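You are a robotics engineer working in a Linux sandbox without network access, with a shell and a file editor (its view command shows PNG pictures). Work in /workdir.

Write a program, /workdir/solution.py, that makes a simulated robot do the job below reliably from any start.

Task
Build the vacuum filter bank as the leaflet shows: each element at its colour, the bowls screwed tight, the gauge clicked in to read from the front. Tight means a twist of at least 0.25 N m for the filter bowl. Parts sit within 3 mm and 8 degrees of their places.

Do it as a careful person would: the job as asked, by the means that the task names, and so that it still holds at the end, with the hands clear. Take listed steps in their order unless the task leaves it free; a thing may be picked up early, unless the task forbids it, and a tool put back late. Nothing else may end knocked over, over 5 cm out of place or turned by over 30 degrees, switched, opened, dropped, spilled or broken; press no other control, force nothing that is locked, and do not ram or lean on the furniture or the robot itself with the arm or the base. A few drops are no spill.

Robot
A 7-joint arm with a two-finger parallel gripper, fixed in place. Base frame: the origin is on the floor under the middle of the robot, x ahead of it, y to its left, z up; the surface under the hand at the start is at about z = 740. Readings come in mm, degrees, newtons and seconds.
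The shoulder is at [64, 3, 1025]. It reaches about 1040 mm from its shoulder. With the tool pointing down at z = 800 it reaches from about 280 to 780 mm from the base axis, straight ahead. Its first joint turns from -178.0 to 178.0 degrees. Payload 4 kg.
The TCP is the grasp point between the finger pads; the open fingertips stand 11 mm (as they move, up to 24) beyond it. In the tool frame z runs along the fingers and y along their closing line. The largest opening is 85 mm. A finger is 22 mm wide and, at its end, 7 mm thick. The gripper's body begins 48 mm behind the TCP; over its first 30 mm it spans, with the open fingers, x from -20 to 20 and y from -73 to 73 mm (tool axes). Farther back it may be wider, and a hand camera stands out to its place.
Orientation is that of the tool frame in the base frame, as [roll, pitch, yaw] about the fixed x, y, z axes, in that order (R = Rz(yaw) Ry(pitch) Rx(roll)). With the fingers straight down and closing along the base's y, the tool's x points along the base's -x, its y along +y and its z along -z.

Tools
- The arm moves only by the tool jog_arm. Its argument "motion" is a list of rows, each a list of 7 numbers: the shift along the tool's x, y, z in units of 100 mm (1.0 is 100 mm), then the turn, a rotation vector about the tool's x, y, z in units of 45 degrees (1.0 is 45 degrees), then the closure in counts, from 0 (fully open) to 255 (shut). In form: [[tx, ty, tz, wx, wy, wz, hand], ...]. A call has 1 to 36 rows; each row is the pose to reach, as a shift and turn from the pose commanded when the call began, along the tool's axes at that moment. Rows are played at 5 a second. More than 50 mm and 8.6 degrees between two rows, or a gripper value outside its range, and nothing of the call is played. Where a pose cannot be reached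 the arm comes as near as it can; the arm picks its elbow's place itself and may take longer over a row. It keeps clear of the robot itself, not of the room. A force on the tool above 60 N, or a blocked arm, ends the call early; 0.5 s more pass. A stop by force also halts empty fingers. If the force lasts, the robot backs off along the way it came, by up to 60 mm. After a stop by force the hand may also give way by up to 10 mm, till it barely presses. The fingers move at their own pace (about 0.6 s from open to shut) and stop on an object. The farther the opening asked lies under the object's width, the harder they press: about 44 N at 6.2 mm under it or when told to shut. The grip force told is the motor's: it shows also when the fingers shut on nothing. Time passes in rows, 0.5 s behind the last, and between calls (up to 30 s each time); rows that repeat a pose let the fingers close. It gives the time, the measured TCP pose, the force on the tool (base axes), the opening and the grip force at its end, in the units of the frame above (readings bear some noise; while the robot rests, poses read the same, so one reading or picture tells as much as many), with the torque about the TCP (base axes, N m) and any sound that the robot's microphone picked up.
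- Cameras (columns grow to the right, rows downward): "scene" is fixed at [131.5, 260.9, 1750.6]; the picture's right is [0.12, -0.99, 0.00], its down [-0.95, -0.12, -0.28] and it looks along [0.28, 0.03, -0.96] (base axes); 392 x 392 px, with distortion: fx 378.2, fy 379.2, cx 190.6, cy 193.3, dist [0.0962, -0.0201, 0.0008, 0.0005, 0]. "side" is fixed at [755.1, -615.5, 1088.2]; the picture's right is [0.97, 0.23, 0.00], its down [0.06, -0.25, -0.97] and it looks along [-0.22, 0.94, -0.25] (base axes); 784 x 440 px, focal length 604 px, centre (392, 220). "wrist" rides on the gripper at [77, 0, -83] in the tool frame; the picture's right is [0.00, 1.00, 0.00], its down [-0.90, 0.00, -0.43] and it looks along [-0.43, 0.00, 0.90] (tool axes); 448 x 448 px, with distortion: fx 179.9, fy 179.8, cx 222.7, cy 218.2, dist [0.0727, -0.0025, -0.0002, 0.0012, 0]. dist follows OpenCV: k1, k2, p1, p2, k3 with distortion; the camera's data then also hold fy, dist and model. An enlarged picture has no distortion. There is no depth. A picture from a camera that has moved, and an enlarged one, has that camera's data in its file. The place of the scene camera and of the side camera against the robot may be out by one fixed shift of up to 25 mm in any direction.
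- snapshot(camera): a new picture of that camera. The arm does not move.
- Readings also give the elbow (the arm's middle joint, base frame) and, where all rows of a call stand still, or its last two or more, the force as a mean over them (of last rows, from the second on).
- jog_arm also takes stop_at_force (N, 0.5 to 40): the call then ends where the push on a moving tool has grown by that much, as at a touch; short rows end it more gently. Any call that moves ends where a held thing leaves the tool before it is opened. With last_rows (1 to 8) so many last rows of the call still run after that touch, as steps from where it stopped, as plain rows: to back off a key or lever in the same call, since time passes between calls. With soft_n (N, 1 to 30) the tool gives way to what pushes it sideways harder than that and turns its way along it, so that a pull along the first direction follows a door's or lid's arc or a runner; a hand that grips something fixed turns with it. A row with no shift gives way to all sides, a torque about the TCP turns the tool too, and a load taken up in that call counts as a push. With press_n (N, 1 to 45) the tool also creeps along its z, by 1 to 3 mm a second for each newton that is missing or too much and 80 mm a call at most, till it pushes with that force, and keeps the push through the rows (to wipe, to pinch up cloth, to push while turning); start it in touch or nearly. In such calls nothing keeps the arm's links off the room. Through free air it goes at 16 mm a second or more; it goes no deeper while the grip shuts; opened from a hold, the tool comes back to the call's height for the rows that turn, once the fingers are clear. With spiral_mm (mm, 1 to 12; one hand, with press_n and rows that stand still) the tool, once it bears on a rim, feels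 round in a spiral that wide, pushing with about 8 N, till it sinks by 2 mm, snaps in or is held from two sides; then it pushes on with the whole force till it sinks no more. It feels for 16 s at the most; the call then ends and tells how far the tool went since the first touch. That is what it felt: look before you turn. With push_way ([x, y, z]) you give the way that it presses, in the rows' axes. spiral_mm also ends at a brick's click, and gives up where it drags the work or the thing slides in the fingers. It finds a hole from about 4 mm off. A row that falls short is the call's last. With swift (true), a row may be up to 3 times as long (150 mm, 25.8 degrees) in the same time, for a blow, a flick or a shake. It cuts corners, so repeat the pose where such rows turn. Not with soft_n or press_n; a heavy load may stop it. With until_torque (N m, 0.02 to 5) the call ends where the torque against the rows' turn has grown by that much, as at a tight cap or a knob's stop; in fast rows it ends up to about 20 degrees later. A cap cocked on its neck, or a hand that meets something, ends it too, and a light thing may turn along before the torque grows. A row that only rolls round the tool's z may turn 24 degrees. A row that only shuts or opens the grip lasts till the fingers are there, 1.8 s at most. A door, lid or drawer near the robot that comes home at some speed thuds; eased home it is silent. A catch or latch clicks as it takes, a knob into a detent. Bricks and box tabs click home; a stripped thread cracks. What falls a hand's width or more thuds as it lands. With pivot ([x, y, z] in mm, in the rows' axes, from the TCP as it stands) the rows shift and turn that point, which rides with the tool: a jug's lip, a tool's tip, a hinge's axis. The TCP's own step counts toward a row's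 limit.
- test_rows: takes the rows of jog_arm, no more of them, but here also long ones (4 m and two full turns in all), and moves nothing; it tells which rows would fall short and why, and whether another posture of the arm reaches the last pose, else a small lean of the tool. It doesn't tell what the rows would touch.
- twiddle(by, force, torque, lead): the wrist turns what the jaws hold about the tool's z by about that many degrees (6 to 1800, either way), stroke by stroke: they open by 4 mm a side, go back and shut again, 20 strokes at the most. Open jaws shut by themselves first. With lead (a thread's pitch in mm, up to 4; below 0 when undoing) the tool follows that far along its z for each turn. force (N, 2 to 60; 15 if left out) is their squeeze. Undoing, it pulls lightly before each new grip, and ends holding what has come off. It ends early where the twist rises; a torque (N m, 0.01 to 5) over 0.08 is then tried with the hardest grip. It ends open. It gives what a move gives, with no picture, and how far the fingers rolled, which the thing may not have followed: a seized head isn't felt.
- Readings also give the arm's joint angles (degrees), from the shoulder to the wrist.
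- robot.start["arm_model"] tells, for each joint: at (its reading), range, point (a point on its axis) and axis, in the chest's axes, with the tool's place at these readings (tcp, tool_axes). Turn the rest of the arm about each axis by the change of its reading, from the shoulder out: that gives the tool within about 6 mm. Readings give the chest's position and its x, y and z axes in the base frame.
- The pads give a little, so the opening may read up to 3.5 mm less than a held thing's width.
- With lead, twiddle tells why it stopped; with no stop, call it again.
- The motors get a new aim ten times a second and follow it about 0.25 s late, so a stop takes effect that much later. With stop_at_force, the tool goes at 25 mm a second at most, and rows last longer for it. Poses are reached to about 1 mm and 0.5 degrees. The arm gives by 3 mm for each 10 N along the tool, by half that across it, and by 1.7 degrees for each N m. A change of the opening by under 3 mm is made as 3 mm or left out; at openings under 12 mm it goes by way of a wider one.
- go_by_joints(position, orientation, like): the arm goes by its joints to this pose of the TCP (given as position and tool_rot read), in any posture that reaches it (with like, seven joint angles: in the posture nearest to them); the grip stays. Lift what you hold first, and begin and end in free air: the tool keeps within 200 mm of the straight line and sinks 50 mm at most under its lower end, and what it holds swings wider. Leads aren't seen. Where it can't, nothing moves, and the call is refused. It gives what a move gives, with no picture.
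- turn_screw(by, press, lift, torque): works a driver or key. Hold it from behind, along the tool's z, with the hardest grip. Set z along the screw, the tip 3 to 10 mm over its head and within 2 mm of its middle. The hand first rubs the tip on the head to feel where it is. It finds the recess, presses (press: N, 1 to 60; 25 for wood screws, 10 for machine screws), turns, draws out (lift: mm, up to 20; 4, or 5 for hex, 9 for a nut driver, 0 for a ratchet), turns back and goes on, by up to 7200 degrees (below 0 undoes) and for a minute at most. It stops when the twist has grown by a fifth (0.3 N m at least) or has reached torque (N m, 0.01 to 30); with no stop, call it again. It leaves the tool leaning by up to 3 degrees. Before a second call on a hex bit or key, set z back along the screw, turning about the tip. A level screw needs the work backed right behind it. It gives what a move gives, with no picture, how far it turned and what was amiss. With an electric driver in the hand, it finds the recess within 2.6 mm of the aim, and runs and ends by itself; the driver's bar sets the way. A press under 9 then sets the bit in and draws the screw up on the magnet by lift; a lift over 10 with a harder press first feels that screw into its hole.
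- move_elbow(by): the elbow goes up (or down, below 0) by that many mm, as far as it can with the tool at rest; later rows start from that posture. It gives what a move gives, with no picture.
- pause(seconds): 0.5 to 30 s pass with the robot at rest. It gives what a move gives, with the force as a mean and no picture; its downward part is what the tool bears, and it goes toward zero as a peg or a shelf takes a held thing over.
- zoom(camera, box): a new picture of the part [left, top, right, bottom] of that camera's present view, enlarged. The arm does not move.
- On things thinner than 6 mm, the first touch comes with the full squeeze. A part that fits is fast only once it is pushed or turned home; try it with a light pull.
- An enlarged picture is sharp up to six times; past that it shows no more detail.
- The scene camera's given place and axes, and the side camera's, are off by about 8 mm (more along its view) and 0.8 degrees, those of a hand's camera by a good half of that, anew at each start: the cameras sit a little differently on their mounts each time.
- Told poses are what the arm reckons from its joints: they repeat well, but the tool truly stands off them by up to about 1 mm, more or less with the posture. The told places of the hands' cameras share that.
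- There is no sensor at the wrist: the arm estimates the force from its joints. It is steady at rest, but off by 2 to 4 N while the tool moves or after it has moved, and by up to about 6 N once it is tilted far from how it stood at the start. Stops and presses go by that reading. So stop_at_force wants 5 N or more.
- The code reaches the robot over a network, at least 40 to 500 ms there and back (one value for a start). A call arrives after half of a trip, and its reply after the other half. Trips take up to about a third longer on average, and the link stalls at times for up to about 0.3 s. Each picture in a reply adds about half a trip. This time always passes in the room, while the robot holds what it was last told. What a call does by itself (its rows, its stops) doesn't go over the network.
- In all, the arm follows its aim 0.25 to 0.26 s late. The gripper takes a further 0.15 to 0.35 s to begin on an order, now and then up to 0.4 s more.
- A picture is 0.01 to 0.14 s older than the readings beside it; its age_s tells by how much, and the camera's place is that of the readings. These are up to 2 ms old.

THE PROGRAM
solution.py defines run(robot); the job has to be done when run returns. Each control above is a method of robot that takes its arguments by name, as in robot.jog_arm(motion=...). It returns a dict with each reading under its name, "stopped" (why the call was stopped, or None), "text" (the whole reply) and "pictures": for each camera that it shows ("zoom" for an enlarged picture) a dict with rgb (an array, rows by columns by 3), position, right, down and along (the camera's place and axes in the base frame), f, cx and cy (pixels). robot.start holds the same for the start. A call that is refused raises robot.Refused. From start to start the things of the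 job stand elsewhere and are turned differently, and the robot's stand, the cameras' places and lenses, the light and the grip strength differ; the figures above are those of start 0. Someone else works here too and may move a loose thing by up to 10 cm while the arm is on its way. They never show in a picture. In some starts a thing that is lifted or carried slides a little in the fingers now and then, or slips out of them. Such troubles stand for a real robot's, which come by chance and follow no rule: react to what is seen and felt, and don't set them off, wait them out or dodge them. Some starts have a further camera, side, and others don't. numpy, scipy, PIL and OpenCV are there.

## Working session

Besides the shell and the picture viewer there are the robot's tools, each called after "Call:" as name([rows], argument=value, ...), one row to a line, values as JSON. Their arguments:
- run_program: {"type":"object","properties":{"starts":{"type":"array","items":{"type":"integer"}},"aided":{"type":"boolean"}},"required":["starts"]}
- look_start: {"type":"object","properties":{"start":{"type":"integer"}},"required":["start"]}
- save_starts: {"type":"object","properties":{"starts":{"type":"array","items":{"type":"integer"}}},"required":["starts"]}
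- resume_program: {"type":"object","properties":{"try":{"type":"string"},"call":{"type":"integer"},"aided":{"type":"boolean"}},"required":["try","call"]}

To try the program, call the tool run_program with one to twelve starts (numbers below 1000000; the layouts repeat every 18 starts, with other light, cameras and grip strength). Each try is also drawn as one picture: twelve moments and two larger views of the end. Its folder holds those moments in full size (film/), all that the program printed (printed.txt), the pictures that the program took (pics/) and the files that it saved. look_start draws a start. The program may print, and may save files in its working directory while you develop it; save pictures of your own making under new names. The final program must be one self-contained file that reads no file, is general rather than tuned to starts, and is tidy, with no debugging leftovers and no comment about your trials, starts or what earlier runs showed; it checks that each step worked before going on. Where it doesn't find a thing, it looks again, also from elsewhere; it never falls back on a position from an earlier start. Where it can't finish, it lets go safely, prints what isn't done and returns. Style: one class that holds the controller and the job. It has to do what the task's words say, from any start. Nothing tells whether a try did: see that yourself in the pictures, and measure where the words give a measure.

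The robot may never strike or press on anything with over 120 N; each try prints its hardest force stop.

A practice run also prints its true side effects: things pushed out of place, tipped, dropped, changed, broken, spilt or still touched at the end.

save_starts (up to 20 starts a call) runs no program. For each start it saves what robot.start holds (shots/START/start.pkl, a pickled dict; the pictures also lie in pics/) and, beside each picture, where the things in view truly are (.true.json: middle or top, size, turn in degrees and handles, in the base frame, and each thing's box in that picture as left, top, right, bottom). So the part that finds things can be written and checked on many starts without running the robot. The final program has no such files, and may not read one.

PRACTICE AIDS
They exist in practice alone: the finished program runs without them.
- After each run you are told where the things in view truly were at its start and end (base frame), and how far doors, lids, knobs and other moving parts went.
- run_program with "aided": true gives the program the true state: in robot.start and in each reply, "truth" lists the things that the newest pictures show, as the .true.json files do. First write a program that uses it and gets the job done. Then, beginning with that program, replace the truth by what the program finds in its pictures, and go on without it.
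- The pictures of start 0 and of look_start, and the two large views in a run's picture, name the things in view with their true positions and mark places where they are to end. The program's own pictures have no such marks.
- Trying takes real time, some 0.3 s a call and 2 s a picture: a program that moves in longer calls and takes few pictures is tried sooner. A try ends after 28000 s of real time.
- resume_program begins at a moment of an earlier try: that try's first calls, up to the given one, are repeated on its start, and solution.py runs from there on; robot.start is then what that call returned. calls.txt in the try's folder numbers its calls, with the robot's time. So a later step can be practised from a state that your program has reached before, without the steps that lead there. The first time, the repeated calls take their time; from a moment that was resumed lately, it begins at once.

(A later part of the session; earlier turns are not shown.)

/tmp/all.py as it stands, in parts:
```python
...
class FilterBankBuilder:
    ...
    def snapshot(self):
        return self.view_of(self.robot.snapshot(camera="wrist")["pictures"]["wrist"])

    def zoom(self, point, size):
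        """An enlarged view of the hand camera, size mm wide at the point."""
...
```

```bash
cd /workdir; ls runs | tail -5; ls runs/038_start11 | head -30; head -330 runs/038_start11/printed.txt | cut -c1-210
```

```text
034_start10
035_start10
036_start10
037_start10
038_start11
calls.txt
ck_176.pkl
ck_229.pkl
ck_279.pkl
ck_94.pkl
film
film.png
pics
printed.txt
shots.pkl
solution.py
[   62 #7] seat [-1.5, 0.7, 9.0] [-0.1, -0.2, -0.3] manifold [478.9, -3.6, 740.1] [0.1, 0.0, -89.5]
[   65 #8] jaws -0.13
[   69 #9] leaflet [(array([675., -61.]), -93)]
[  101 #14] examine seal ring [380. 320. 756.] -> ([382.2, 320.1, 759.3], 'tilt', 11.6, [0.63, 0.66], None, False)
[  110 #16] examine seal ring [380. 234. 754.] -> None
[  119 #18] examine seal ring [383. 404. 761.] -> ([382.4, 405.1, 758.8], 'tilt', 11.4, [0.64, 0.66], None, False)
[  129 #20] examine core tube [483. 352. 765.] -> ([482.8, 351.6, 773.0], 'tilt', 0.0, [0.7, 0.73], None, False)
[  138 #22] examine core tube [289. 297. 764.] -> ([289.6, 297.4, 765.0], 'tilt', 0.0, [0.71, 0.71], None, False)
[  146 #24] examine core tube [483. 258. 765.] -> ([482.9, 259.7, 773.0], 'tilt', 0.0, [0.72, 0.72], None, False)
[  157 #26] examine filter element [532. 319. 766.] -> ([527.6, 320.4, 769.0], 'tilt', 0.0, [0.71, 0.79], 2, False)
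[  165 #28] examine filter element [536. 260. 767.] -> ([532.7, 265.6, 769.0], 'tilt', 0.0, [0.74, 0.78], 0, False)
[  173 #30] examine filter element [539. 379. 766.] -> ([535.7, 374.4, 769.0], 'tilt', 0.0, [0.74, 0.78], 1, False)
[  188 #32] examine filter bowl [ 494. -299.  787.] -> ([495.1, -298.8, 782.2], 'tilt', 0.0, [0.56, 0.61], None, False)
[  198 #34] examine filter bowl [ 495. -383.  783.] -> ([496.3, -383.7, 782.2], 'tilt', 0.0, [0.56, 0.64], None, False)
[  207 #36] examine filter bowl [ 493. -217.  780.] -> ([493.8, -213.6, 782.2], 'tilt', 0.0, [0.62, 0.52], None, False)
[  225 #38] examine vacuum gauge [385. 238. 757.] -> None
[  236 #40] examine vacuum gauge [ 388. -300.  764.] -> ([390.3, -300.2, 768.8], 'tilt', 0.0, [0.85, 0.77], None, -88.5)
[  262 #45] examine seal ring [375. 241. 749.] -> ([381.6, 236.1, 758.7], 'tilt', 14.6, [0.65, 0.6], None, False)
[  262 #45] survey: boards [(False, array([ 440., -299.])), (False, array([446., 400.]))] lacking [0, 0, 0, 0, 0]
[  262 #45] checkpoint 94 seal ring
[  262 #45] == install seal ring 0
[  262 #45] grip seal ring at [383. 320. 757.] stance [42, 470, 782, 17, 12, 35] lean 0.0 w 9.0 True 0.0s
[  269 #46] confirm 0.76 [0.7, -0.2, 1.5] [-0.2, -7.9, 0.0]
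[  278 #47] ref moved [0.06, -0.36, 0.47] w 8.8 44.8
[  287 #48] hold 0.72 foot moved [0.44, -0.61, -0.69] y -19.27 swing [3.0, 2.0, 2.9] w 8.8 45.2
[  287 #48] track 0.83 [0.1, 0.7, 0.4] [0.0, 0.0, 0.1] tool-view [0.01, -0.21, -0.13]
[  289 #49] hold 0.74 foot moved [-0.26, -0.11, 0.05] y -19.35 swing [0.6, -0.8, 0.3] w 8.8 44.4
[  289 #49] track 0.8 [0.2, 0.2, 0.1] [0.0, -0.0, -0.1] tool-view [-0.2, 0.05, -0.24]
[  309 #50] track 0.84 [-0.5, -0.2, -0.6] [-0.0, 0.0, 0.1] tool-view [0.06, -0.26, 0.22]
[  309 #50] measure seal ring 0 True 0.87 [0.2, -0.1, -0.2] [0.2, -0.3, 0.0]
[  309 #50] == install seal ring 1
[  309 #50] grip seal ring at [383. 405. 756.] stance [50, 489, 777, 7, -30, -55] lean 0.0 w 9.0 True 1.0s
[  314 #51] confirm 0.65 [0.4, -0.0, 1.3] [-0.2, -4.5, 0.0]
[  323 #52] ref moved [0.04, -2.24, -0.21] w 8.8 44.2
[  333 #52]    q [79, 77, 105, 117, -59, 67, -113] want [10, 30, -29, 115, 56, 60, 131] [7, 408, 885, -30, -11, -160]
[  333 #53] hold 0.63 foot moved [-0.88, 0.15, 0.46] y -17.6 swing [-0.6, -1.5, -0.1] w 8.8 44.5
[  333 #53] track 0.83 [0.1, -0.5, -0.3] [-0.0, 0.0, -0.1] tool-view [0.13, -0.33, -0.29]
[  335 #53]    q [79, 81, 100, 119, -65, 64, -114] want [31, 34, 0, 118, 51, 44, 134] [7, 405, 837, -31, -11, -160]
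[  335 #54] hold 0.59 foot moved [-0.12, -0.07, 0.22] y -17.67 swing [0.0, -0.2, 0.2] w 8.8 45.1
[  335 #54] track 0.79 [0.5, 0.2, -0.1] [-0.0, 0.0, -0.1] tool-view [-0.07, -0.01, -0.3]
[  337 #54]    q [79, 82, 100, 120, -66, 64, -113] want [31, 35, 0, 118, 51, 44, 133] [7, 406, 832, -31, -11, -160]
[  352 #54]    ! [478.4, 21.1, 796.8] F [-1.2, 0.5, 2.4] w 43.8 stopped in row 15: the force on the tool changed by as much as was asked; the commanded pose now lies on the row's line, as far along as the tool 
[  354 #55] track 0.86 [-0.2, -0.3, 0.4] [-0.0, 0.0, 0.1] tool-view [0.17, -0.03, 0.21]
[  354 #55] measure seal ring 1 True 0.74 [0.1, -0.2, -1.4] [1.0, 0.6, 0.0]
[  354 #55] == install seal ring 2
[  354 #55] grip seal ring at [382. 237. 756.] stance [39, 414, 783, -14, 10, -37] lean 0.0 w 9.0 True 0.0s
[  361 #56] confirm 0.59 [0.2, 0.0, 1.1] [0.4, -4.7, -0.0]
trouble: the jaws did not shut on the seal ring
[  377 #56] !! failed install call 143
[  377 #56] == install seal ring 2
[  385 #57]    q [131, -40, 109, 131, 25, 32, -1] want [3, 20, 0, 129, -41, 40, 66] [27, 322, 867, 23, -8, 9]
[  389 #58]    ! [304.5, 211.2, 893.7] F [-0.5, 2.2, 0.8] w 16.1 out of reach, approached as far as the arm can: row 8 (row 8: joint 1 at its end (1 is at the shoulder); short by 12.0 mm and 5.0 degrees)
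[  389 #58]    q [175, -36, 96, 131, 61, 65, -80] want [56, 12, 0, 129, 28, 37, -43] [41, 323, 894, -14, -9, -5]
trouble: a move ended early (out of reach)
[  399 #58] !! failed install call 150
[  399 #58] == install seal ring 2
[  412 #61] examine seal ring [384. 234. 753.] -> ([382.7, 232.3, 758.8], 'tilt', 12.1, [0.62, 0.66], None, False)
[  412 #61] survey: boards [(False, array([ 440., -299.])), (False, array([446., 400.]))] lacking [0, 0, 0, 0, 0]
[  412 #61] grip seal ring at [383. 232. 756.] stance [32, 408, 782, 18, 8, 23] lean 0.0 w 9.0 True 0.0s
[  417 #62] confirm 0.86 [1.1, -0.2, 1.9] [0.1, -12.1, -0.0]
[  427 #63] ref moved [-0.1, -1.6, 0.46] w 8.8 44.8
[  435 #64] hold 0.76 foot moved [0.13, 0.03, -0.04] y -18.5 swing [-0.3, 0.3, -0.0] w 8.8 45.2
[  435 #64] track 0.89 [0.4, -0.5, 0.4] [0.0, -0.0, 0.1] tool-view [0.1, -0.23, -0.13]
[  438 #65] hold 0.75 foot moved [0.07, -0.09, -0.19] y -18.59 swing [0.1, -0.0, 0.1] w 8.8 44.5
[  438 #65] track 0.89 [-0.1, 0.1, 0.0] [-0.0, -0.0, 0.1] tool-view [-0.02, -0.23, -0.15]
[  455 #65]    ! [479.0, -56.1, 796.8] F [-0.3, 0.6, 1.4] w 43.0 stopped in row 15: the force on the tool changed by as much as was asked; the commanded pose now lies on the row's line, as far along as the tool
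[  456 #66] track 0.85 [-0.1, -0.2, -0.3] [-0.0, -0.0, -0.1] tool-view [0.35, 0.17, 0.01]
[  456 #66] measure seal ring 2 True 0.79 [0.1, -0.2, -1.1] [0.7, -0.7, 0.0]
[  456 #66] checkpoint 176 core tube
[  456 #66] == install core tube 0
[  456 #66] grip core tube at [483. 352. 748.] stance [40, 550, 799, 0, 0, 5] lean 0 w 16.0 True 0.3s
[  463 #67] confirm 0.75 [0.0, -0.0, -0.0] [-0.0, -0.0, 0.0]
[  472 #68] ref moved [-0.28, -0.05, -0.01] w 15.7 43.2
[  482 #69] hold 0.47 foot moved [-0.0, -0.14, 1.01] y 0.07 swing [-0.0, -0.0, 0.0] w 15.7 43.8
[  482 #69] track 0.88 [-0.1, 0.3, 0.1] [0.0, 0.0, 0.0] tool-view [-0.04, -0.2, 0.09]
[  484 #70] hold 0.53 foot moved [-0.0, -0.06, -0.06] y 0.01 swing [-0.0, -0.0, 0.0] w 15.7 42.8
[  484 #70] track 0.85 [0.1, -0.1, -0.2] [-0.0, 0.0, -0.0] tool-view [0.02, -0.22, 0.07]
[  492 #70] lower core tube calls 3 at [-0.3, -0.7, 1.2]
[  496 #71] track 0.89 [0.0, 0.0, 0.1] [0.0, 0.0, -0.0] tool-view [0.14, -0.19, -0.1]
[  496 #71] measure core tube 0 True 0.6 [0.0, 0.1, 0.2] [-0.3, 0.7, -0.0]
[  496 #71] == install core tube 1
[  496 #71] grip core tube at [290. 297. 740.] stance [52, 376, 791, 0, 0, 4] lean 0 w 16.0 True 0.3s
[  503 #72] confirm 0.71 [-0.0, 0.0, 0.0] [0.0, 0.0, -0.0]
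[  513 #73] ref moved [-0.62, 0.13, 0.17] w 15.7 44.5
[  524 #74] hold 0.67 foot moved [-0.0, 0.16, 1.03] y -0.03 swing [-0.0, -0.0, -0.0] w 15.7 44.7
[  524 #74] track 0.84 [-0.2, -0.1, 0.1] [-0.0, 0.0, 0.0] tool-view [-0.08, -0.1, -0.27]
[  526 #75] hold 0.64 foot moved [-0.0, 0.02, 0.02] y -0.01 swing [-0.0, -0.0, -0.0] w 15.7 44.3
[  526 #75] track 0.85 [0.2, 0.2, -0.0] [-0.0, 0.0, -0.0] tool-view [-0.2, 0.09, -0.29]
[  534 #75] lower core tube calls 3 at [0.2, -0.5, 1.2]
[  538 #76] track 0.86 [-0.1, -0.1, -0.3] [-0.0, 0.0, -0.0] tool-view [0.25, -0.11, 0.09]
[  538 #76] measure core tube 1 True 0.71 [0.1, 0.1, -0.5] [0.3, 0.7, -0.0]
[  538 #76] == install core tube 2
[  538 #76] grip core tube at [483. 260. 748.] stance [32, 496, 799, 0, 0, -3] lean 0 w 16.0 True 0.3s
[  545 #77] confirm 0.68 [0.1, -0.1, -0.0] [-0.0, -0.0, 0.0]
[  554 #78] ref moved [0.22, 0.71, 0.03] w 14.7 44.7
[  562 #79] hold 0.54 foot moved [-0.0, 0.1, 0.66] y -0.1 swing [0.0, -0.0, 0.0] w 14.7 45.6
[  562 #79] track 0.91 [-0.2, -0.2, 0.5] [0.0, -0.0, 0.1] tool-view [0.17, -0.25, -0.14]
[  565 #80] hold 0.37 foot moved [-0.0, 0.12, 0.05] y 0.02 swing [0.0, -0.0, 0.0] w 14.7 45.0
[  565 #80] track 0.86 [-0.1, -0.1, -0.2] [-0.0, -0.0, 0.0] tool-view [-0.24, -0.15, -0.15]
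[  572 #80] lower core tube calls 3 at [-0.3, -0.1, 0.2]
[  577 #81] track 0.87 [0.2, -0.1, -0.1] [-0.0, -0.0, 0.0] tool-view [0.01, -0.11, -0.02]
[  577 #81] measure core tube 2 True 0.76 [0.2, -0.1, 0.1] [0.4, -0.2, 0.0]
[  577 #81] checkpoint 229 filter element
[  577 #81] == install filter element 0
[  577 #81] grip filter element at [533. 266. 748.] stance [29, 542, 792, 0, 0, 25] lean 0 w 32.9 True 0.2s
[  582 #82] confirm 0.8 [-0.1, -0.1, 0.0] [-0.0, -0.0, 0.0]
[  591 #83] ref moved [0.18, 0.2, 0.06] w 32.9 44.7
[  601 #84] hold 0.58 foot moved [-0.0, -0.14, 0.34] y -0.1 swing [-0.0, 0.0, 0.0] w 32.9 44.8
[  601 #84] track 0.94 [0.2, 0.3, 0.1] [0.0, -0.0, -0.1] tool-view [-0.05, -0.09, 0.07]
[  601 #84] measure core tube 0 True 0.69 [-0.0, 0.2, 0.1] [-0.4, 0.9, -0.0]
[  609 #84]    ! [478.2, 96.3, 879.6] F [-2.4, 1.0, 1.8] w 32.9 stopped in row 7: the force on the tool changed by as much as was asked; the commanded pose now lies on the row's line, as far along as the tool g
[  617 #84]    ! [478.9, 96.6, 829.3] F [-0.8, 1.5, 1.6] w 32.9 stopped in row 31: the force on the tool changed by as much as was asked; the commanded pose now lies on the row's line, as far along as the tool 
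[  617 #84] lower filter element calls 5 at [0.3, -1.1, 0.7]
[  622 #85] track 0.9 [0.1, 0.2, 0.2] [-0.0, 0.0, 0.0] tool-view [0.08, -0.27, -0.1]
[  622 #85] measure filter element 0 True 0.74 [0.1, 0.3, 0.2] [-1.2, 1.7, -0.0]
[  622 #85] == install filter element 1
[  622 #85] grip filter element at [536. 374. 748.] stance [38, 605, 792, 0, 0, 7] lean 0 w 32.9 True 0.1s
[  628 #86] confirm 0.85 [0.0, -0.0, 0.0] [0.0, -0.0, -0.0]
[  637 #87] ref moved [-0.26, -0.13, -0.01] w 32.9 44.8
[  649 #88] hold 0.58 foot moved [0.0, 0.11, 0.52] y 0.1 swing [-0.0, 0.0, -0.0] w 32.9 44.8
[  649 #88] track 0.92 [-0.2, -0.2, -0.4] [-0.0, 0.0, 0.0] tool-view [-0.09, 0.17, 0.08]
[  649 #88] measure core tube 1 True 0.75 [0.2, 0.1, -0.5] [0.4, 0.5, -0.0]
[  662 #88] lower filter element calls 3 at [-0.6, -0.3, 0.6]
[  667 #89] track 0.86 [-0.1, -0.1, 0.2] [-0.0, 0.0, 0.0] tool-view [0.41, -0.28, -0.09]
[  667 #89] measure filter element 1 True 0.79 [0.1, -0.1, -0.1] [0.7, 0.8, -0.0]
[  667 #89] == install filter element 2
[  667 #89] grip filter element at [528. 320. 748.] stance [34, 567, 792, 0, 0, 0] lean 0 w 32.9 True 0.1s
[  675 #90] confirm 0.83 [0.0, -0.0, 0.0] [0.0, -0.0, -0.0]
[  685 #91] ref moved [0.25, 0.38, 0.22] w 32.9 44.6
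[  693 #92] hold 0.61 foot moved [-0.0, -0.02, 0.25] y -0.05 swing [-0.0, 0.0, -0.0] w 32.9 45.2
[  693 #92] track 0.91 [-0.2, 0.3, 0.1] [0.0, -0.0, 0.0] tool-view [-0.08, -0.21, 0.1]
[  693 #92] measure core tube 2 True 0.75 [0.3, -0.1, 0.4] [0.5, 0.1, 0.0]
[  706 #92] lower filter element calls 3 at [-0.1, 0.3, 0.6]
[  710 #93] track 0.85 [0.2, -0.2, -0.1] [-0.0, -0.0, 0.1] tool-view [0.23, -0.23, 0.01]
[  710 #93] measure filter element 2 True 0.77 [-0.0, -0.2, 0.4] [0.2, -0.6, 0.0]
[  710 #93] checkpoint 279 filter bowl
[  710 #93] == install filter bowl 0
[  710 #93] grip filter bowl at [ 495. -299.  748.] stance [-34, 528, 807, 0, 0, 6] lean 0 w 49.0 True 0.1s
[  717 #94] confirm 0.46 [-0.1, -0.1, 0.0] [-0.0, 0.0, -0.0]
[  726 #95] ref moved [-0.26, 0.12, 0.09] w 48.6 44.8
[  735 #96] hold 0.52 foot moved [0.0, -0.1, 0.12] y 0.1 swing [0.0, 0.0, 0.0] w 48.6 44.9
[  735 #96] track 0.91 [0.3, 0.0, -0.0] [0.0, 0.0, -0.1] tool-view [0.03, 0.07, 0.04]
[  744 #96]    ! [477.9, 97.3, 840.5] F [-1.4, 1.2, 0.8] w 48.6 stopped in row 8: the force on the tool changed by as much as was asked; the commanded pose now lies on the row's line, as far along as the tool g
[  744 #96] lower filter bowl calls 3 at [-0.3, -0.2, -4.9]
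[  809 #96]    ! [477.8, 98.3, 837.6] F [-1.3, 1.9, 0.6] w 72.8 fingers rolled: 820.0 | strokes: 6
[  850 #96]    ! [469.9, 99.0, 837.7] F [-1.2, 1.2, 0.8] w 72.8 fingers rolled: 245.0 | strokes: 4 | stopped: the twist at the wrist rose to the torque asked for
[  862 #96]    ! [468.0, 98.8, 838.2] F [-0.4, 0.9, 0.0] w 71.8 fingers rolled: 0.0 | strokes: 2 | stopped: the twist at the wrist rose to the torque asked for
trouble: the manifold is not where it was
[  868 #97] !! failed install call 297
[  868 #97] == install filter bowl 1
[  913 #101] track 0.91 [0.2, 0.5, 0.1] [0.0, 0.0, -0.0] tool-view [0.19, -0.3, -0.11]
[  913 #101] grip filter bowl at [ 496. -384.  748.] stance [-41, 581, 807, 0, 0, 2] lean 0 w 49.0 True 0.1s
[  917 #102] confirm 0.58 [-0.1, -0.1, 0.0] [0.0, -0.0, -0.0]
[  927 #103] ref moved [-0.17, 0.62, 0.17] w 49.3 44.7
[  935 #104] hold 0.53 foot moved [0.0, -0.11, -0.04] y 0.15 swing [0.0, 0.0, 0.0] w 49.3 44.9
[  935 #104] track 0.86 [0.1, -0.4, 0.1] [0.0, 0.0, -0.0] tool-view [0.05, -0.18, 0.22]
[  944 #104]    ! [471.6, 22.3, 841.0] F [-1.1, 1.2, 0.6] w 49.3 stopped in row 8: the force on the tool changed by as much as was asked; the commanded pose now lies on the row's line, as far along as the tool 
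[  944 #104] lower filter bowl calls 3 at [-0.5, 0.1, -4.5]
[ 1010 #104]    ! [471.6, 22.7, 836.6] F [-0.9, 1.3, 0.5] w 72.8 fingers rolled: 810.0 | strokes: 6
[ 1051 #104]    ! [471.2, 22.6, 835.7] F [-0.5, 0.2, 0.2] w 72.1 fingers rolled: 270.0 | strokes: 4 | stopped: the twist at the wrist rose to the torque asked for
[ 1064 #104]    ! [470.5, 23.0, 835.6] F [-0.2, 0.3, -0.8] w 73.1 fingers rolled: 0.0 | strokes: 2 | stopped: the twist at the wrist rose to the torque asked for
[ 1069 #105] track 0.79 [-0.3, -1.0, 0.2] [0.0, -0.0, -1.2] tool-view [-0.08, -0.1, 0.29]
[ 1069 #105] measure filter bowl 1 True 0.52 [0.1, 0.1, -0.2] [1.0, -0.0, -0.0]
[ 1069 #105] == install filter bowl 2
[ 1069 #105] grip filter bowl at [ 494. -214.  748.] stance [-26, 484, 807, 0, 0, 2] lean 0 w 49.0 True 0.0s
[ 1073 #106] confirm 0.55 [-0.2, -0.3, -0.0] [0.0, 0.0, 0.0]
[ 1082 #107] ref moved [-0.39, -0.35, 0.38] w 49.3 44.6
[ 1092 #108] hold 0.57 foot moved [0.0, -0.15, -0.02] y 0.03 swing [0.0, 0.0, 0.0] w 49.3 44.5
[ 1092 #108] track 0.87 [-0.0, -0.7, -0.5] [0.0, -0.0, -0.1] tool-view [-0.12, 0.09, 0.08]
[ 1101 #108]    ! [471.2, -54.1, 840.7] F [0.0, 1.5, 0.9] w 49.3 stopped in row 8: the force on the tool changed by as much as was asked; the commanded pose now lies on the row's line, as far along as the tool 
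[ 1101 #108] lower filter bowl calls 3 at [-0.4, -0.3, -5.1]
[ 1169 #108]    ! [470.7, -54.4, 836.1] F [-1.0, 1.4, -0.3] w 73.1 fingers rolled: 1030.0 | strokes: 6
[ 1194 #108]    ! [469.1, -54.9, 836.6] F [-2.0, 1.2, 0.3] w 72.4 fingers rolled: 53.0 | strokes: 3 | stopped: the twist at the wrist rose to the torque asked for
[ 1206 #108]    ! [467.3, -55.6, 837.0] F [-1.3, 1.5, -0.2] w 71.8 fingers rolled: 1.0 | strokes: 2 | stopped: the twist at the wrist rose to the torque asked for
[ 1211 #109] track 0.62 [-0.9, -1.9, -0.1] [-0.0, 0.0, 0.2] tool-view [0.01, 0.06, -0.02]
[ 1211 #109] measure filter bowl 2 False 0.37 [-0.1, 0.0, 0.4] [-0.5, -0.3, 0.0]
trouble: the filter bowl is not home
[ 1211 #109] !! failed install call 341
[ 1211 #109] == install filter bowl 2
[ 1238 #114] examine filter bowl [385. 319. 780.] -> None
[ 1241 #115] examine filter bowl [383. 235. 774.] -> None
[ 1248 #117] examine filter bowl [382. 407. 777.] -> None
[ 1269 #121] examine filter bowl [385. 406. 781.] -> None
[ 1273 #122] examine filter bowl [376. 240. 773.] -> None
[ 1276 #123] examine filter bowl [380. 322. 779.] -> None
[ 1311 #128] examine filter bowl [216. 439. 763.] -> None
[ 1315 #129] examine filter bowl [385. 236. 774.] -> None
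[ 1318 #130] examine filter bowl [384. 320. 778.] -> None
[ 1332 #133] survey: boards [(False, array([ 440., -299.])), (False, array([446., 400.]))] lacking [0, 0, 0, 1, 0]
[ 1370 #138] examine filter bowl [383. 322. 776.] -> None
[ 1373 #139] examine filter bowl [381. 236. 773.] -> None
[ 1376 #140] examine filter bowl [381. 408. 778.] -> None
[ 1385 #142] examine filter bowl [ 464. -120.  795.] -> None
[ 1392 #143] examine filter bowl [462. 118. 796.] -> None
[ 1411 #145] examine vacuum gauge [386. 322. 768.] -> None
[ 1422 #147] examine vacuum gauge [385. 399. 767.] -> None
[ 1432 #149] examine vacuum gauge [382. 239. 758.] -> None
[ 1444 #151] examine vacuum gauge [ 388. -301.  764.] -> ([390.3, -300.4, 769.0], 'tilt', 0.0, [0.83, 0.78], None, -89.0)
[ 1470 #155] examine filter bowl [383. 407. 776.] -> None
[ 1473 #156] examine filter bowl [376. 239. 774.] -> None
[ 1476 #157] examine filter bowl [384. 321. 779.] -> None
[ 1496 #159]    q [127, 40, 129, 118, -37, 86, 59] want [49, -8, 0, 116, 0, 64, 1] [50, 284, 1036, 0, -8, 0]
[ 1501 #160]    q [51, 19, 125, 116, -20, 69, 31] want [-49, -6, 0, 114, 0, 63, 0] [-50, 300, 1037, 0, -8, 0]
[ 1511 #162] examine filter bowl [386. 236. 774.] -> None
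[ 1515 #163] examine filter bowl [215. 455. 767.] -> None
[ 1518 #164] examine filter bowl [216. 386. 766.] -> None
[ 1525 #166] examine filter bowl [384. 323. 778.] -> None
[ 1543 #169] survey: boards [(False, array([ 440., -299.])), (False, array([446., 400.]))] lacking [0, 0, 0, 1, 0]
trouble: no filter bowl is to be seen
[ 1543 #169] !! failed install call 461
[ 1543 #169] == install filter bowl 2
[ 1566 #172]    q [80, 30, 117, 113, -33, 77, 46] want [-1, -2, 0, 112, 0, 62, 1] [-1, 324, 1035, 0, -8, 0]
[ 1576 #174] examine filter bowl [383. 234. 774.] -> None
[ 1579 #175] examine filter bowl [384. 319. 779.] -> None
[ 1582 #176] examine filter bowl [381. 408. 779.] -> None
[ 1602 #180] examine filter bowl [384. 406. 781.] -> None
[ 1606 #181] examine filter bowl [384. 320. 779.] -> None
[ 1609 #182] examine filter bowl [376. 237. 775.] -> None
[ 1628 #184]    q [127, 40, 129, 117, -37, 86, 59] want [49, -7, 0, 116, 0, 64, 0] [49, 286, 1036, 0, -8, 0]
[ 1633 #185]    q [50, 18, 123, 116, -20, 69, 30] want [-50, -5, 0, 114, -1, 63, 1] [-49, 302, 1034, 0, -8, 0]
[ 1642 #187] examine filter bowl [216. 440. 763.] -> None
[ 1646 #188] examine filter bowl [216. 387. 765.] -> None
[ 1660 #191] survey: boards [(False, array([ 440., -299.])), (False, array([446., 400.]))] lacking [0, 0, 0, 1, 0]
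[ 1688 #194]    q [82, 28, 116, 113, -31, 75, 42] want [-1, -2, 0, 111, 0, 63, 0] [0, 324, 1036, 0, -8, 0]
[ 1696 #196] examine filter bowl [461. 117. 793.] -> None
[ 1704 #198] examine filter bowl [382. 322. 776.] -> None
[ 1710 #199] examine filter bowl [379. 236. 773.] -> None
[ 1714 #200] examine filter bowl [384. 405. 778.] -> None
[ 1734 #202] examine vacuum gauge [384. 239. 761.] -> None
[ 1745 #204] examine vacuum gauge [386. 322. 768.] -> None
[ 1757 #206] examine vacuum gauge [ 389. -300.  764.] -> ([390.4, -300.4, 768.9], 'tilt', 0.0, [0.85, 0.78], None, -88.6)
[ 1785 #211] examine filter bowl [382. 407. 774.] -> None
[ 1792 #212] examine filter bowl [378. 242. 772.] -> None
[ 1795 #213] examine filter bowl [381. 321. 777.] -> None
[ 1814 #215]    q [127, 40, 130, 118, -37, 86, 60] want [49, -8, 0, 116, 0, 63, 1] [49, 285, 1037, 0, -8, 0]
[ 1818 #216]    q [52, 19, 125, 115, -20, 69, 30] want [-50, -6, 0, 114, 0, 64, 0] [-50, 301, 1038, 0, -8, 0]
[ 1829 #218] examine filter bowl [216. 440. 764.] -> None
[ 1833 #219] examine filter bowl [385. 235. 775.] -> None
[ 1836 #220] examine filter bowl [384. 323. 777.] -> None
[ 1851 #223] survey: boards [(False, array([ 440., -299.])), (False, array([446., 400.]))] lacking [0, 0, 0, 1, 0]
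trouble: no filter bowl is to be seen
[ 1851 #223] !! failed install call 569
[ 1851 #223] == install filter bowl 2
[ 1875 #226]    q [82, 28, 116, 113, -31, 75, 42] want [0, -2, 0, 111, 0, 63, 0] [0, 324, 1035, 0, -8, 0]
[ 1885 #228] examine filter bowl [383. 322. 776.] -> None
[ 1888 #229] examine filter bowl [379. 236. 772.] -> None
[ 1892 #230] examine filter bowl [383. 408. 777.] -> None
[ 1912 #234] examine filter bowl [384. 407. 780.] -> None
[ 1916 #235] examine filter bowl [382. 234. 774.] -> None
[ 1919 #236] examine filter bowl [379. 321. 779.] -> None
[ 1938 #238]    q [126, 40, 128, 117, -37, 86, 59] want [49, -7, 0, 116, 0, 64, 0] [49, 288, 1036, 0, -8, 0]
[ 1943 #239]    q [51, 18, 124, 116, -20, 68, 30] want [-50, -5, 0, 114, 0, 63, 1] [-49, 302, 1034, 0, -8, 0]
[ 1955 #242] examine filter bowl [386. 236. 774.] -> None
[ 1962 #243] examine filter bowl [384. 323. 779.] -> None
[ 1965 #244] examine filter bowl [216. 388. 765.] -> None
[ 1980 #247] survey: boards [(False, array([ 440., -299.])), (False, array([446., 400.]))] lacking [0, 0, 0, 1, 0]
[ 2005 #250]    q [75, 35, 118, 113, -37, 82, 51] want [-1, -2, 0, 111, 0, 63, 1] [-1, 324, 1036, 0, -8, 0]
[ 2015 #252] examine filter bowl [380. 323. 778.] -> None
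[ 2018 #253] examine filter bowl [378. 234. 775.] -> None
[ 2021 #254] examine filter bowl [381. 408. 778.] -> None
[ 2025 #255] examine filter bowl [462. 118. 796.] -> None
[ 2043 #257] examine vacuum gauge [386. 319. 769.] -> None
[ 2054 #259] examine vacuum gauge [382. 239. 758.] -> None
[ 2065 #261] examine vacuum gauge [ 389. -300.  764.] -> ([390.2, -300.2, 768.8], 'tilt', 0.0, [0.83, 0.74], None, -89.1)
[ 2086 #265] examine filter bowl [376. 240. 774.] -> None
[ 2089 #266] examine filter bowl [382. 407. 775.] -> None
[ 2092 #267] examine filter bowl [383. 322. 778.] -> None
[ 2111 #269]    q [122, 45, 131, 118, -40, 91, 65] want [50, -7, 0, 116, 0, 63, 0] [50, 286, 1035, 0, -8, 0]
[ 2116 #270]    q [44, 24, 122, 116, -25, 72, 38] want [-50, -5, 0, 114, 0, 63, 1] [-50, 301, 1035, 0, -8, 0]
[ 2125 #272] examine filter bowl [386. 236. 773.] -> None
[ 2129 #273] examine filter bowl [216. 386. 766.] -> None
[ 2144 #276] survey: boards [(False, array([ 440., -299.])), (False, array([446., 400.]))] lacking [0, 0, 0, 1, 0]
trouble: no filter bowl is to be seen
[ 2144 #276] !! failed install call 675
[ 2144 #276] == install filter bowl 2
[ 2158 #278] examine filter bowl [235. -88. 766.] -> None
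[ 2182 #281]    q [130, -35, 110, 129, 13, 34, 10] want [3, 18, 0, 128, -38, 43, 63] [27, 324, 887, 24, -8, 9]
[ 2182 #282] examine filter bowl [381. 236. 772.] -> None
[ 2185 #282]    q [149, -37, 114, 120, 16, 38, 5] want [17, 22, 0, 119, -36, 45, 54] [37, 382, 892, 23, -9, 7]
[ 2185 #283] examine filter bowl [384. 321. 777.] -> None
[ 2188 #283]    q [166, -42, 119, 110, 18, 42, 1] want [28, 28, 0, 108, -35, 48, 48] [45, 444, 893, 23, -9, 6]
[ 2192 #284]    ! [344.6, 341.3, 893.6] F [-1.0, 0.2, -0.1] w 71.8 out of reach, approached as far as the arm can: row 4 (row 4: joint 1 at its end (1 is at the shoulder); short by 5.0 mm and 2.0 degrees)
[ 2192 #284]    q [175, -54, 94, 112, 62, 63, -51] want [46, 23, 0, 110, -10, 38, 13] [50, 444, 894, 5, -10, 2]
trouble: a move ended early (out of reach)
[ 2195 #284]    q [172, -40, 78, 84, 42, 92, -35] want [46, 11, 0, 82, -6, 78, 7] [50, 444, 1121, 5, -10, 2]
[ 2202 #284] !! failed install call 694
[ 2202 #284] == install filter bowl 2
[ 2227 #289] examine filter bowl [380. 322. 779.] -> None
[ 2230 #290] examine filter bowl [381. 236. 773.] -> None
[ 2237 #292] examine filter bowl [381. 408. 778.] -> None
[ 2264 #297] examine filter bowl [385. 406. 780.] -> None
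[ 2270 #298] examine filter bowl [384. 321. 780.] -> None
[ 2272 #299] examine filter bowl [376. 240. 774.] -> None
[ 2306 #304] examine filter bowl [384. 322. 778.] -> None
[ 2310 #305] examine filter bowl [216. 387. 766.] -> None
[ 2324 #308] survey: boards [(False, array([ 440., -299.])), (False, array([446., 400.]))] lacking [0, 0, 0, 1, 0]
[ 2342 #311] examine filter bowl [ 472. -105.  795.] -> None
[ 2373 #316] examine filter bowl [ 475. -124.  798.] -> None
[ 2379 #317] examine filter bowl [383. 322. 776.] -> None
[ 2382 #318] examine filter bowl [379. 232. 774.] -> None
[ 2385 #319] examine filter bowl [384. 406. 777.] -> None
[ 2401 #321] examine vacuum gauge [382. 239. 758.] -> None
[ 2413 #323] examine vacuum gauge [ 388. -301.  763.] -> ([390.2, -300.3, 768.9], 'tilt', 0.0, [0.85, 0.78], None, -88.7)
[ 2439 #328] examine filter bowl [382. 407. 777.] -> None
[ 2445 #329] examine filter bowl [376. 239. 774.] -> None
[ 2448 #330] examine filter bowl [380. 319. 780.] -> None
[ 2466 #332]    q [125, 42, 130, 117, -38, 89, 62] want [49, -8, 0, 116, 0, 64, 1] [49, 287, 1038, 0, -8, 0]
[ 2471 #333]    q [48, 20, 123, 116, -22, 70, 33] want [-50, -5, 0, 114, 0, 63, 1] [-50, 301, 1035, 0, -8, 1]
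[ 2481 #335] examine filter bowl [386. 236. 774.] -> None
[ 2484 #336] examine filter bowl [216. 387. 767.] -> None
[ 2487 #337] examine filter bowl [384. 323. 778.] -> None
[ 2502 #340] survey: boards [(False, array([ 440., -299.])), (False, array([446., 400.]))] lacking [0, 0, 0, 1, 0]
trouble: no filter bowl is to be seen
[ 2502 #340] !! failed install call 806
[ 2502 #340] == install filter bowl 2
[ 2524 #343]    q [83, 27, 116, 113, -30, 74, 41] want [-1, -2, 0, 112, 0, 63, 0] [0, 324, 1036, 0, -8, 0]
[ 2534 #345] examine filter bowl [381. 322. 779.] -> None
[ 2537 #346] examine filter bowl [378. 234. 775.] -> None
[ 2540 #347] examine filter bowl [382. 408. 778.] -> None
[ 2565 #352] examine filter bowl [385. 407. 781.] -> None
[ 2571 #353] examine filter bowl [377. 237. 775.] -> None
[ 2574 #354] examine filter bowl [379. 320. 780.] -> None
[ 2608 #359] examine filter bowl [386. 235. 773.] -> None
[ 2617 #361] examine filter bowl [384. 320. 778.] -> None
[ 2633 #364] survey: boards [(False, array([ 440., -299.])), (False, array([446., 400.]))] lacking [0, 0, 0, 1, 0]
[ 2649 #367] examine filter bowl [ 472. -106.  793.] -> None
[ 2668 #369]    q [82, 28, 115, 113, -31, 75, 42] want [0, -2, 0, 111, 0, 63, 0] [0, 325, 1034, 0, -8, 0]
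[ 2676 #371] examine filter bowl [471. 119. 796.] -> None
[ 2679 #372] examine filter bowl [383. 318. 778.] -> None
[ 2682 #373] examine filter bowl [382. 236. 773.] -> None
```

```bash
cd /workdir; cp solution.py /tmp/sol_dev.py; cat > solution.py <<'E'
import time, os
def run(robot):
    t=time.time(); print('begin',time.strftime('%X'),os.getpid(), t)
    robot.pause(seconds=10); print('pause10',round(time.time()-t,1)); t=time.time()
    r=robot.jog_arm(motion=[[0,0,-0.01*k,0,0,0,0] for k in range(1,31)]); print('jog 6s',round(time.time()-t,1),r['time'],list(r['pictures'])); t=time.time()
    r=robot.jog_arm(motion=[[0,0,0,0,0,0,0]]); print('jog 1 row',round(time.time()-t,1),r['time']); t=time.time()
    r=robot.snapshot(camera='wrist'); print('snap',round(time.time()-t,1),r['time']); t=time.time()
    r=robot.zoom(camera='wrist',box=[100,100,300,300]); print('zoom',round(time.time()-t,1),r['time']); t=time.time()
    c=time.process_time()
    while time.process_time()-c<5: pass
    t=time.time(); r=robot.jog_arm(motion=[[0,0,0,0,0,0,0]]); print('jog after 5 s cpu',round(time.time()-t,1),r['time']); t=time.time()
    print('end',time.strftime('%X'),t)
E
```

```text
(no output)
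```

Call:
run_program(starts=[0,2,4,5])

```text
start 0: the program crashed; ended at 19 s after 4 calls; force stops 0; side effects: none; picture: runs/039_start0/film.png
truly, at the start (base frame, mm): filter manifold middle [506.0, 237.0, 770.0], turned -49.0 degrees; seal ring middle [161.0, 450.0, 760.0], turned 135.0 degrees; core tube middle [108.0, 366.0, 765.0], turned -77.0 degrees; white filter element middle [408.0, 395.0, 769.0], turned -43.0 degrees; seal ring middle [221.0, 390.0, 760.0], turned 135.0 degrees; core tube middle [292.0, 401.0, 773.0], turned -47.0 degrees; yellow filter element middle [251.0, 578.0, 769.0], turned 135.0 degrees; seal ring middle [281.0, 330.0, 760.0], turned 135.0 degrees; core tube middle [419.0, 134.0, 765.0], turned -105.0 degrees; green filter element middle [324.0, 494.0, 769.0], turned 135.0 degrees; filter bowl middle [684.0, 98.0, 782.0], turned 135.0 degrees; filter bowl middle [734.0, 31.0, 773.0], turned 38.0 degrees; filter bowl middle [810.0, -43.0, 773.0], turned -131.0 degrees; vacuum gauge middle [670.0, -37.0, 768.0], turned -45.0 degrees; parts board middle [706.0, -1.0, 751.0], turned -45.0 degrees
truly, at the end (base frame, mm): filter manifold middle [506.0, 237.0, 770.0], turned -49.0 degrees; seal ring middle [161.0, 450.0, 760.0], turned 135.0 degrees; core tube middle [108.0, 366.0, 765.0], turned -77.0 degrees; white filter element middle [408.0, 395.0, 769.0], turned -43.0 degrees; seal ring middle [221.0, 390.0, 760.0], turned 135.0 degrees; core tube middle [292.0, 401.0, 773.0], turned -47.0 degrees; yellow filter element middle [251.0, 578.0, 769.0], turned 135.0 degrees; seal ring middle [281.0, 330.0, 760.0], turned 135.0 degrees; core tube middle [419.0, 134.0, 765.0], turned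 -105.0 degrees; green filter element middle [324.0, 494.0, 769.0], turned 135.0 degrees; filter bowl middle [684.0, 98.0, 782.0], turned 135.0 degrees; filter bowl middle [734.0, 31.0, 773.0], turned 38.0 degrees; filter bowl middle [810.0, -43.0, 773.0], turned -131.0 degrees; vacuum gauge middle [670.0, -37.0, 768.0], turned -45.0 degrees; parts board middle [706.0, -1.0, 751.0], turned -45.0 degrees
begin 06:10:00 5995 1798179000.4224095
pause10 8.3
jog 6s 5.8 17.3 []
jog 1 row 1.2 18.2
Traceback (most recent call last):
  File "solution.py", line 7, in run
    r=robot.snapshot(camera='wrist'); print('snap',round(time.time()-t,1),r['time']); t=time.time()
                                                                          ~^^^^^^^^
KeyError: 'time'

start 2: the program crashed; ended at 19 s after 4 calls; force stops 0; side effects: none; picture: runs/039_start2/film.png
truly, at the start (base frame, mm): filter manifold middle [373.0, 312.0, 770.0], turned -51.0 degrees; seal ring middle [54.0, 556.0, 760.0], turned 135.0 degrees; core tube middle [37.0, 503.0, 773.0], turned 36.0 degrees; white filter element middle [257.0, 548.0, 769.0], turned 78.0 degrees; seal ring middle [115.0, 496.0, 760.0], turned 135.0 degrees; core tube middle [146.0, 561.0, 773.0], turned -121.0 degrees; yellow filter element middle [134.0, 678.0, 769.0], turned 144.0 degrees; seal ring middle [175.0, 436.0, 760.0], turned 135.0 degrees; core tube middle [248.0, 298.0, 765.0], turned 51.0 degrees; green filter element middle [218.0, 600.0, 769.0], turned 135.0 degrees; filter bowl middle [590.0, 211.0, 782.0], turned 132.0 degrees; filter bowl middle [641.0, 140.0, 773.0], turned -85.0 degrees; filter bowl middle [703.0, 84.0, 782.0], turned 132.0 degrees; vacuum gauge middle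 [582.0, 103.0, 762.0], turned -4.0 degrees; parts board middle [161.0, 543.0, 750.0], turned -45.0 degrees
truly, at the end (base frame, mm): filter manifold middle [373.0, 312.0, 770.0], turned -51.0 degrees; seal ring middle [54.0, 556.0, 760.0], turned 135.0 degrees; core tube middle [37.0, 503.0, 773.0], turned 36.0 degrees; white filter element middle [257.0, 548.0, 769.0], turned 78.0 degrees; seal ring middle [115.0, 496.0, 760.0], turned 135.0 degrees; core tube middle [146.0, 561.0, 773.0], turned -121.0 degrees; yellow filter element middle [134.0, 678.0, 769.0], turned 144.0 degrees; seal ring middle [175.0, 436.0, 760.0], turned 135.0 degrees; core tube middle [248.0, 298.0, 765.0], turned 51.0 degrees; green filter element middle [218.0, 600.0, 769.0], turned 135.0 degrees; filter bowl middle [590.0, 211.0, 782.0], turned 132.0 degrees; filter bowl middle [641.0, 140.0, 773.0], turned -85.0 degrees; filter bowl middle [703.0, 84.0, 782.0], turned 132.0 degrees; vacuum gauge middle [582.0, 103.0, 762.0], turned -4.0 degrees; parts board middle [161.0, 543.0, 750.0], turned -45.0 degrees
begin 06:10:00 5987 1798179000.1472404
pause10 8.2
jog 6s 5.8 17.3 []
jog 1 row 1.2 18.2
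Traceback (most recent call last):
  File "solution.py", line 7, in run
    r=robot.snapshot(camera='wrist'); print('snap',round(time.time()-t,1),r['time']); t=time.time()
                                                                          ~^^^^^^^^
KeyError: 'time'

start 4: the program crashed; ended at 18 s after 4 calls; force stops 0; side effects: none; picture: runs/039_start4/film.png
truly, at the start (base frame, mm): filter manifold middle [423.0, 355.0, 770.0], turned -41.0 degrees; seal ring middle [90.0, 592.0, 760.0], turned 135.0 degrees; core tube middle [258.0, 727.0, 747.0], turned 135.0 degrees; white filter element middle [346.0, 546.0, 769.0], turned -121.0 degrees; seal ring middle [150.0, 532.0, 760.0], turned 135.0 degrees; core tube middle [201.0, 622.0, 773.0], turned -126.0 degrees; yellow filter element middle [150.0, 737.0, 765.0], turned 112.0 degrees; seal ring middle [210.0, 472.0, 760.0], turned 135.0 degrees; core tube middle [391.0, 607.0, 765.0], turned -41.0 degrees; green filter element middle [274.0, 610.0, 769.0], turned -38.0 degrees; filter bowl middle [606.0, 234.0, 773.0], turned -124.0 degrees; filter bowl middle [678.0, 174.0, 782.0], turned 145.0 degrees; filter bowl middle [747.0, 125.0, 782.0], turned 145.0 degrees; vacuum gauge middle [622.0, 123.0, 765.0], turned -79.0 degrees; parts board middle [197.0, 578.0, 750.0], turned -45.0 degrees
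truly, at the end (base frame, mm): filter manifold middle [423.0, 355.0, 770.0], turned -41.0 degrees; seal ring middle [90.0, 592.0, 760.0], turned 135.0 degrees; core tube middle [258.0, 727.0, 747.0], turned 135.0 degrees; white filter element middle [346.0, 546.0, 769.0], turned -121.0 degrees; seal ring middle [150.0, 532.0, 760.0], turned 135.0 degrees; core tube middle [201.0, 622.0, 773.0], turned -126.0 degrees; yellow filter element middle [150.0, 737.0, 765.0], turned 112.0 degrees; seal ring middle [210.0, 472.0, 760.0], turned 135.0 degrees; core tube middle [391.0, 607.0, 765.0], turned -41.0 degrees; green filter element middle [274.0, 610.0, 769.0], turned -38.0 degrees; filter bowl middle [606.0, 234.0, 773.0], turned -124.0 degrees; filter bowl middle [678.0, 174.0, 782.0], turned 145.0 degrees; filter bowl middle [747.0, 125.0, 782.0], turned 145.0 degrees; vacuum gauge middle [622.0, 123.0, 765.0], turned -79.0 degrees; parts board middle [197.0, 578.0, 750.0], turned -45.0 degrees
begin 06:09:56 5971 1798178996.069393
pause10 8.4
jog 6s 5.6 17.3 []
jog 1 row 1.3 18.1
Traceback (most recent call last):
  File "solution.py", line 7, in run
    r=robot.snapshot(camera='wrist'); print('snap',round(time.time()-t,1),r['time']); t=time.time()
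                                                                          ~^^^^^^^^
KeyError: 'time'

start 5: the program crashed; ended at 18 s after 4 calls; force stops 0; side effects: none; picture: runs/039_start5/film.png
truly, at the start (base frame, mm): filter manifold middle [415.0, 341.0, 770.0], turned -50.0 degrees; seal ring middle [90.0, 592.0, 760.0], turned 135.0 degrees; core tube middle [6.0, 534.0, 765.0], turned -105.0 degrees; white filter element middle [302.0, 576.0, 769.0], turned 56.0 degrees; seal ring middle [150.0, 532.0, 760.0], turned 135.0 degrees; core tube middle [214.0, 590.0, 773.0], turned 102.0 degrees; yellow filter element middle [223.0, 816.0, 761.0], turned -172.0 degrees; seal ring middle [210.0, 472.0, 760.0], turned 135.0 degrees; core tube middle [187.0, 381.0, 765.0], turned 45.0 degrees; green filter element middle [253.0, 635.0, 769.0], turned 135.0 degrees; filter bowl middle [643.0, 239.0, 773.0], turned 154.0 degrees; filter bowl middle [689.0, 166.0, 782.0], turned 137.0 degrees; filter bowl middle [752.0, 109.0, 782.0], turned 137.0 degrees; vacuum gauge middle [587.0, 123.0, 768.0], turned 50.0 degrees; parts board middle [652.0, 126.0, 751.0], turned -43.0 degrees
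truly, at the end (base frame, mm): filter manifold middle [415.0, 341.0, 770.0], turned -50.0 degrees; seal ring middle [90.0, 592.0, 760.0], turned 135.0 degrees; core tube middle [6.0, 534.0, 765.0], turned -105.0 degrees; white filter element middle [302.0, 576.0, 769.0], turned 56.0 degrees; seal ring middle [150.0, 532.0, 760.0], turned 135.0 degrees; core tube middle [214.0, 590.0, 773.0], turned 102.0 degrees; yellow filter element middle [223.0, 816.0, 761.0], turned -172.0 degrees; seal ring middle [210.0, 472.0, 760.0], turned 135.0 degrees; core tube middle [187.0, 381.0, 765.0], turned 45.0 degrees; green filter element middle [253.0, 635.0, 769.0], turned 135.0 degrees; filter bowl middle [643.0, 239.0, 773.0], turned 154.0 degrees; filter bowl middle [689.0, 166.0, 782.0], turned 137.0 degrees; filter bowl middle [752.0, 109.0, 782.0], turned 137.0 degrees; vacuum gauge middle [587.0, 123.0, 768.0], turned 50.0 degrees; parts board middle [652.0, 126.0, 751.0], turned -43.0 degrees
begin 06:10:00 5991 1798179000.2591488
pause10 8.5
jog 6s 5.8 17.3 []
jog 1 row 1.1 18.2
Traceback (most recent call last):
  File "solution.py", line 7, in run
    r=robot.snapshot(camera='wrist'); print('snap',round(time.time()-t,1),r['time']); t=time.time()
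                                                                          ~^^^^^^^^
KeyError: 'time'
```

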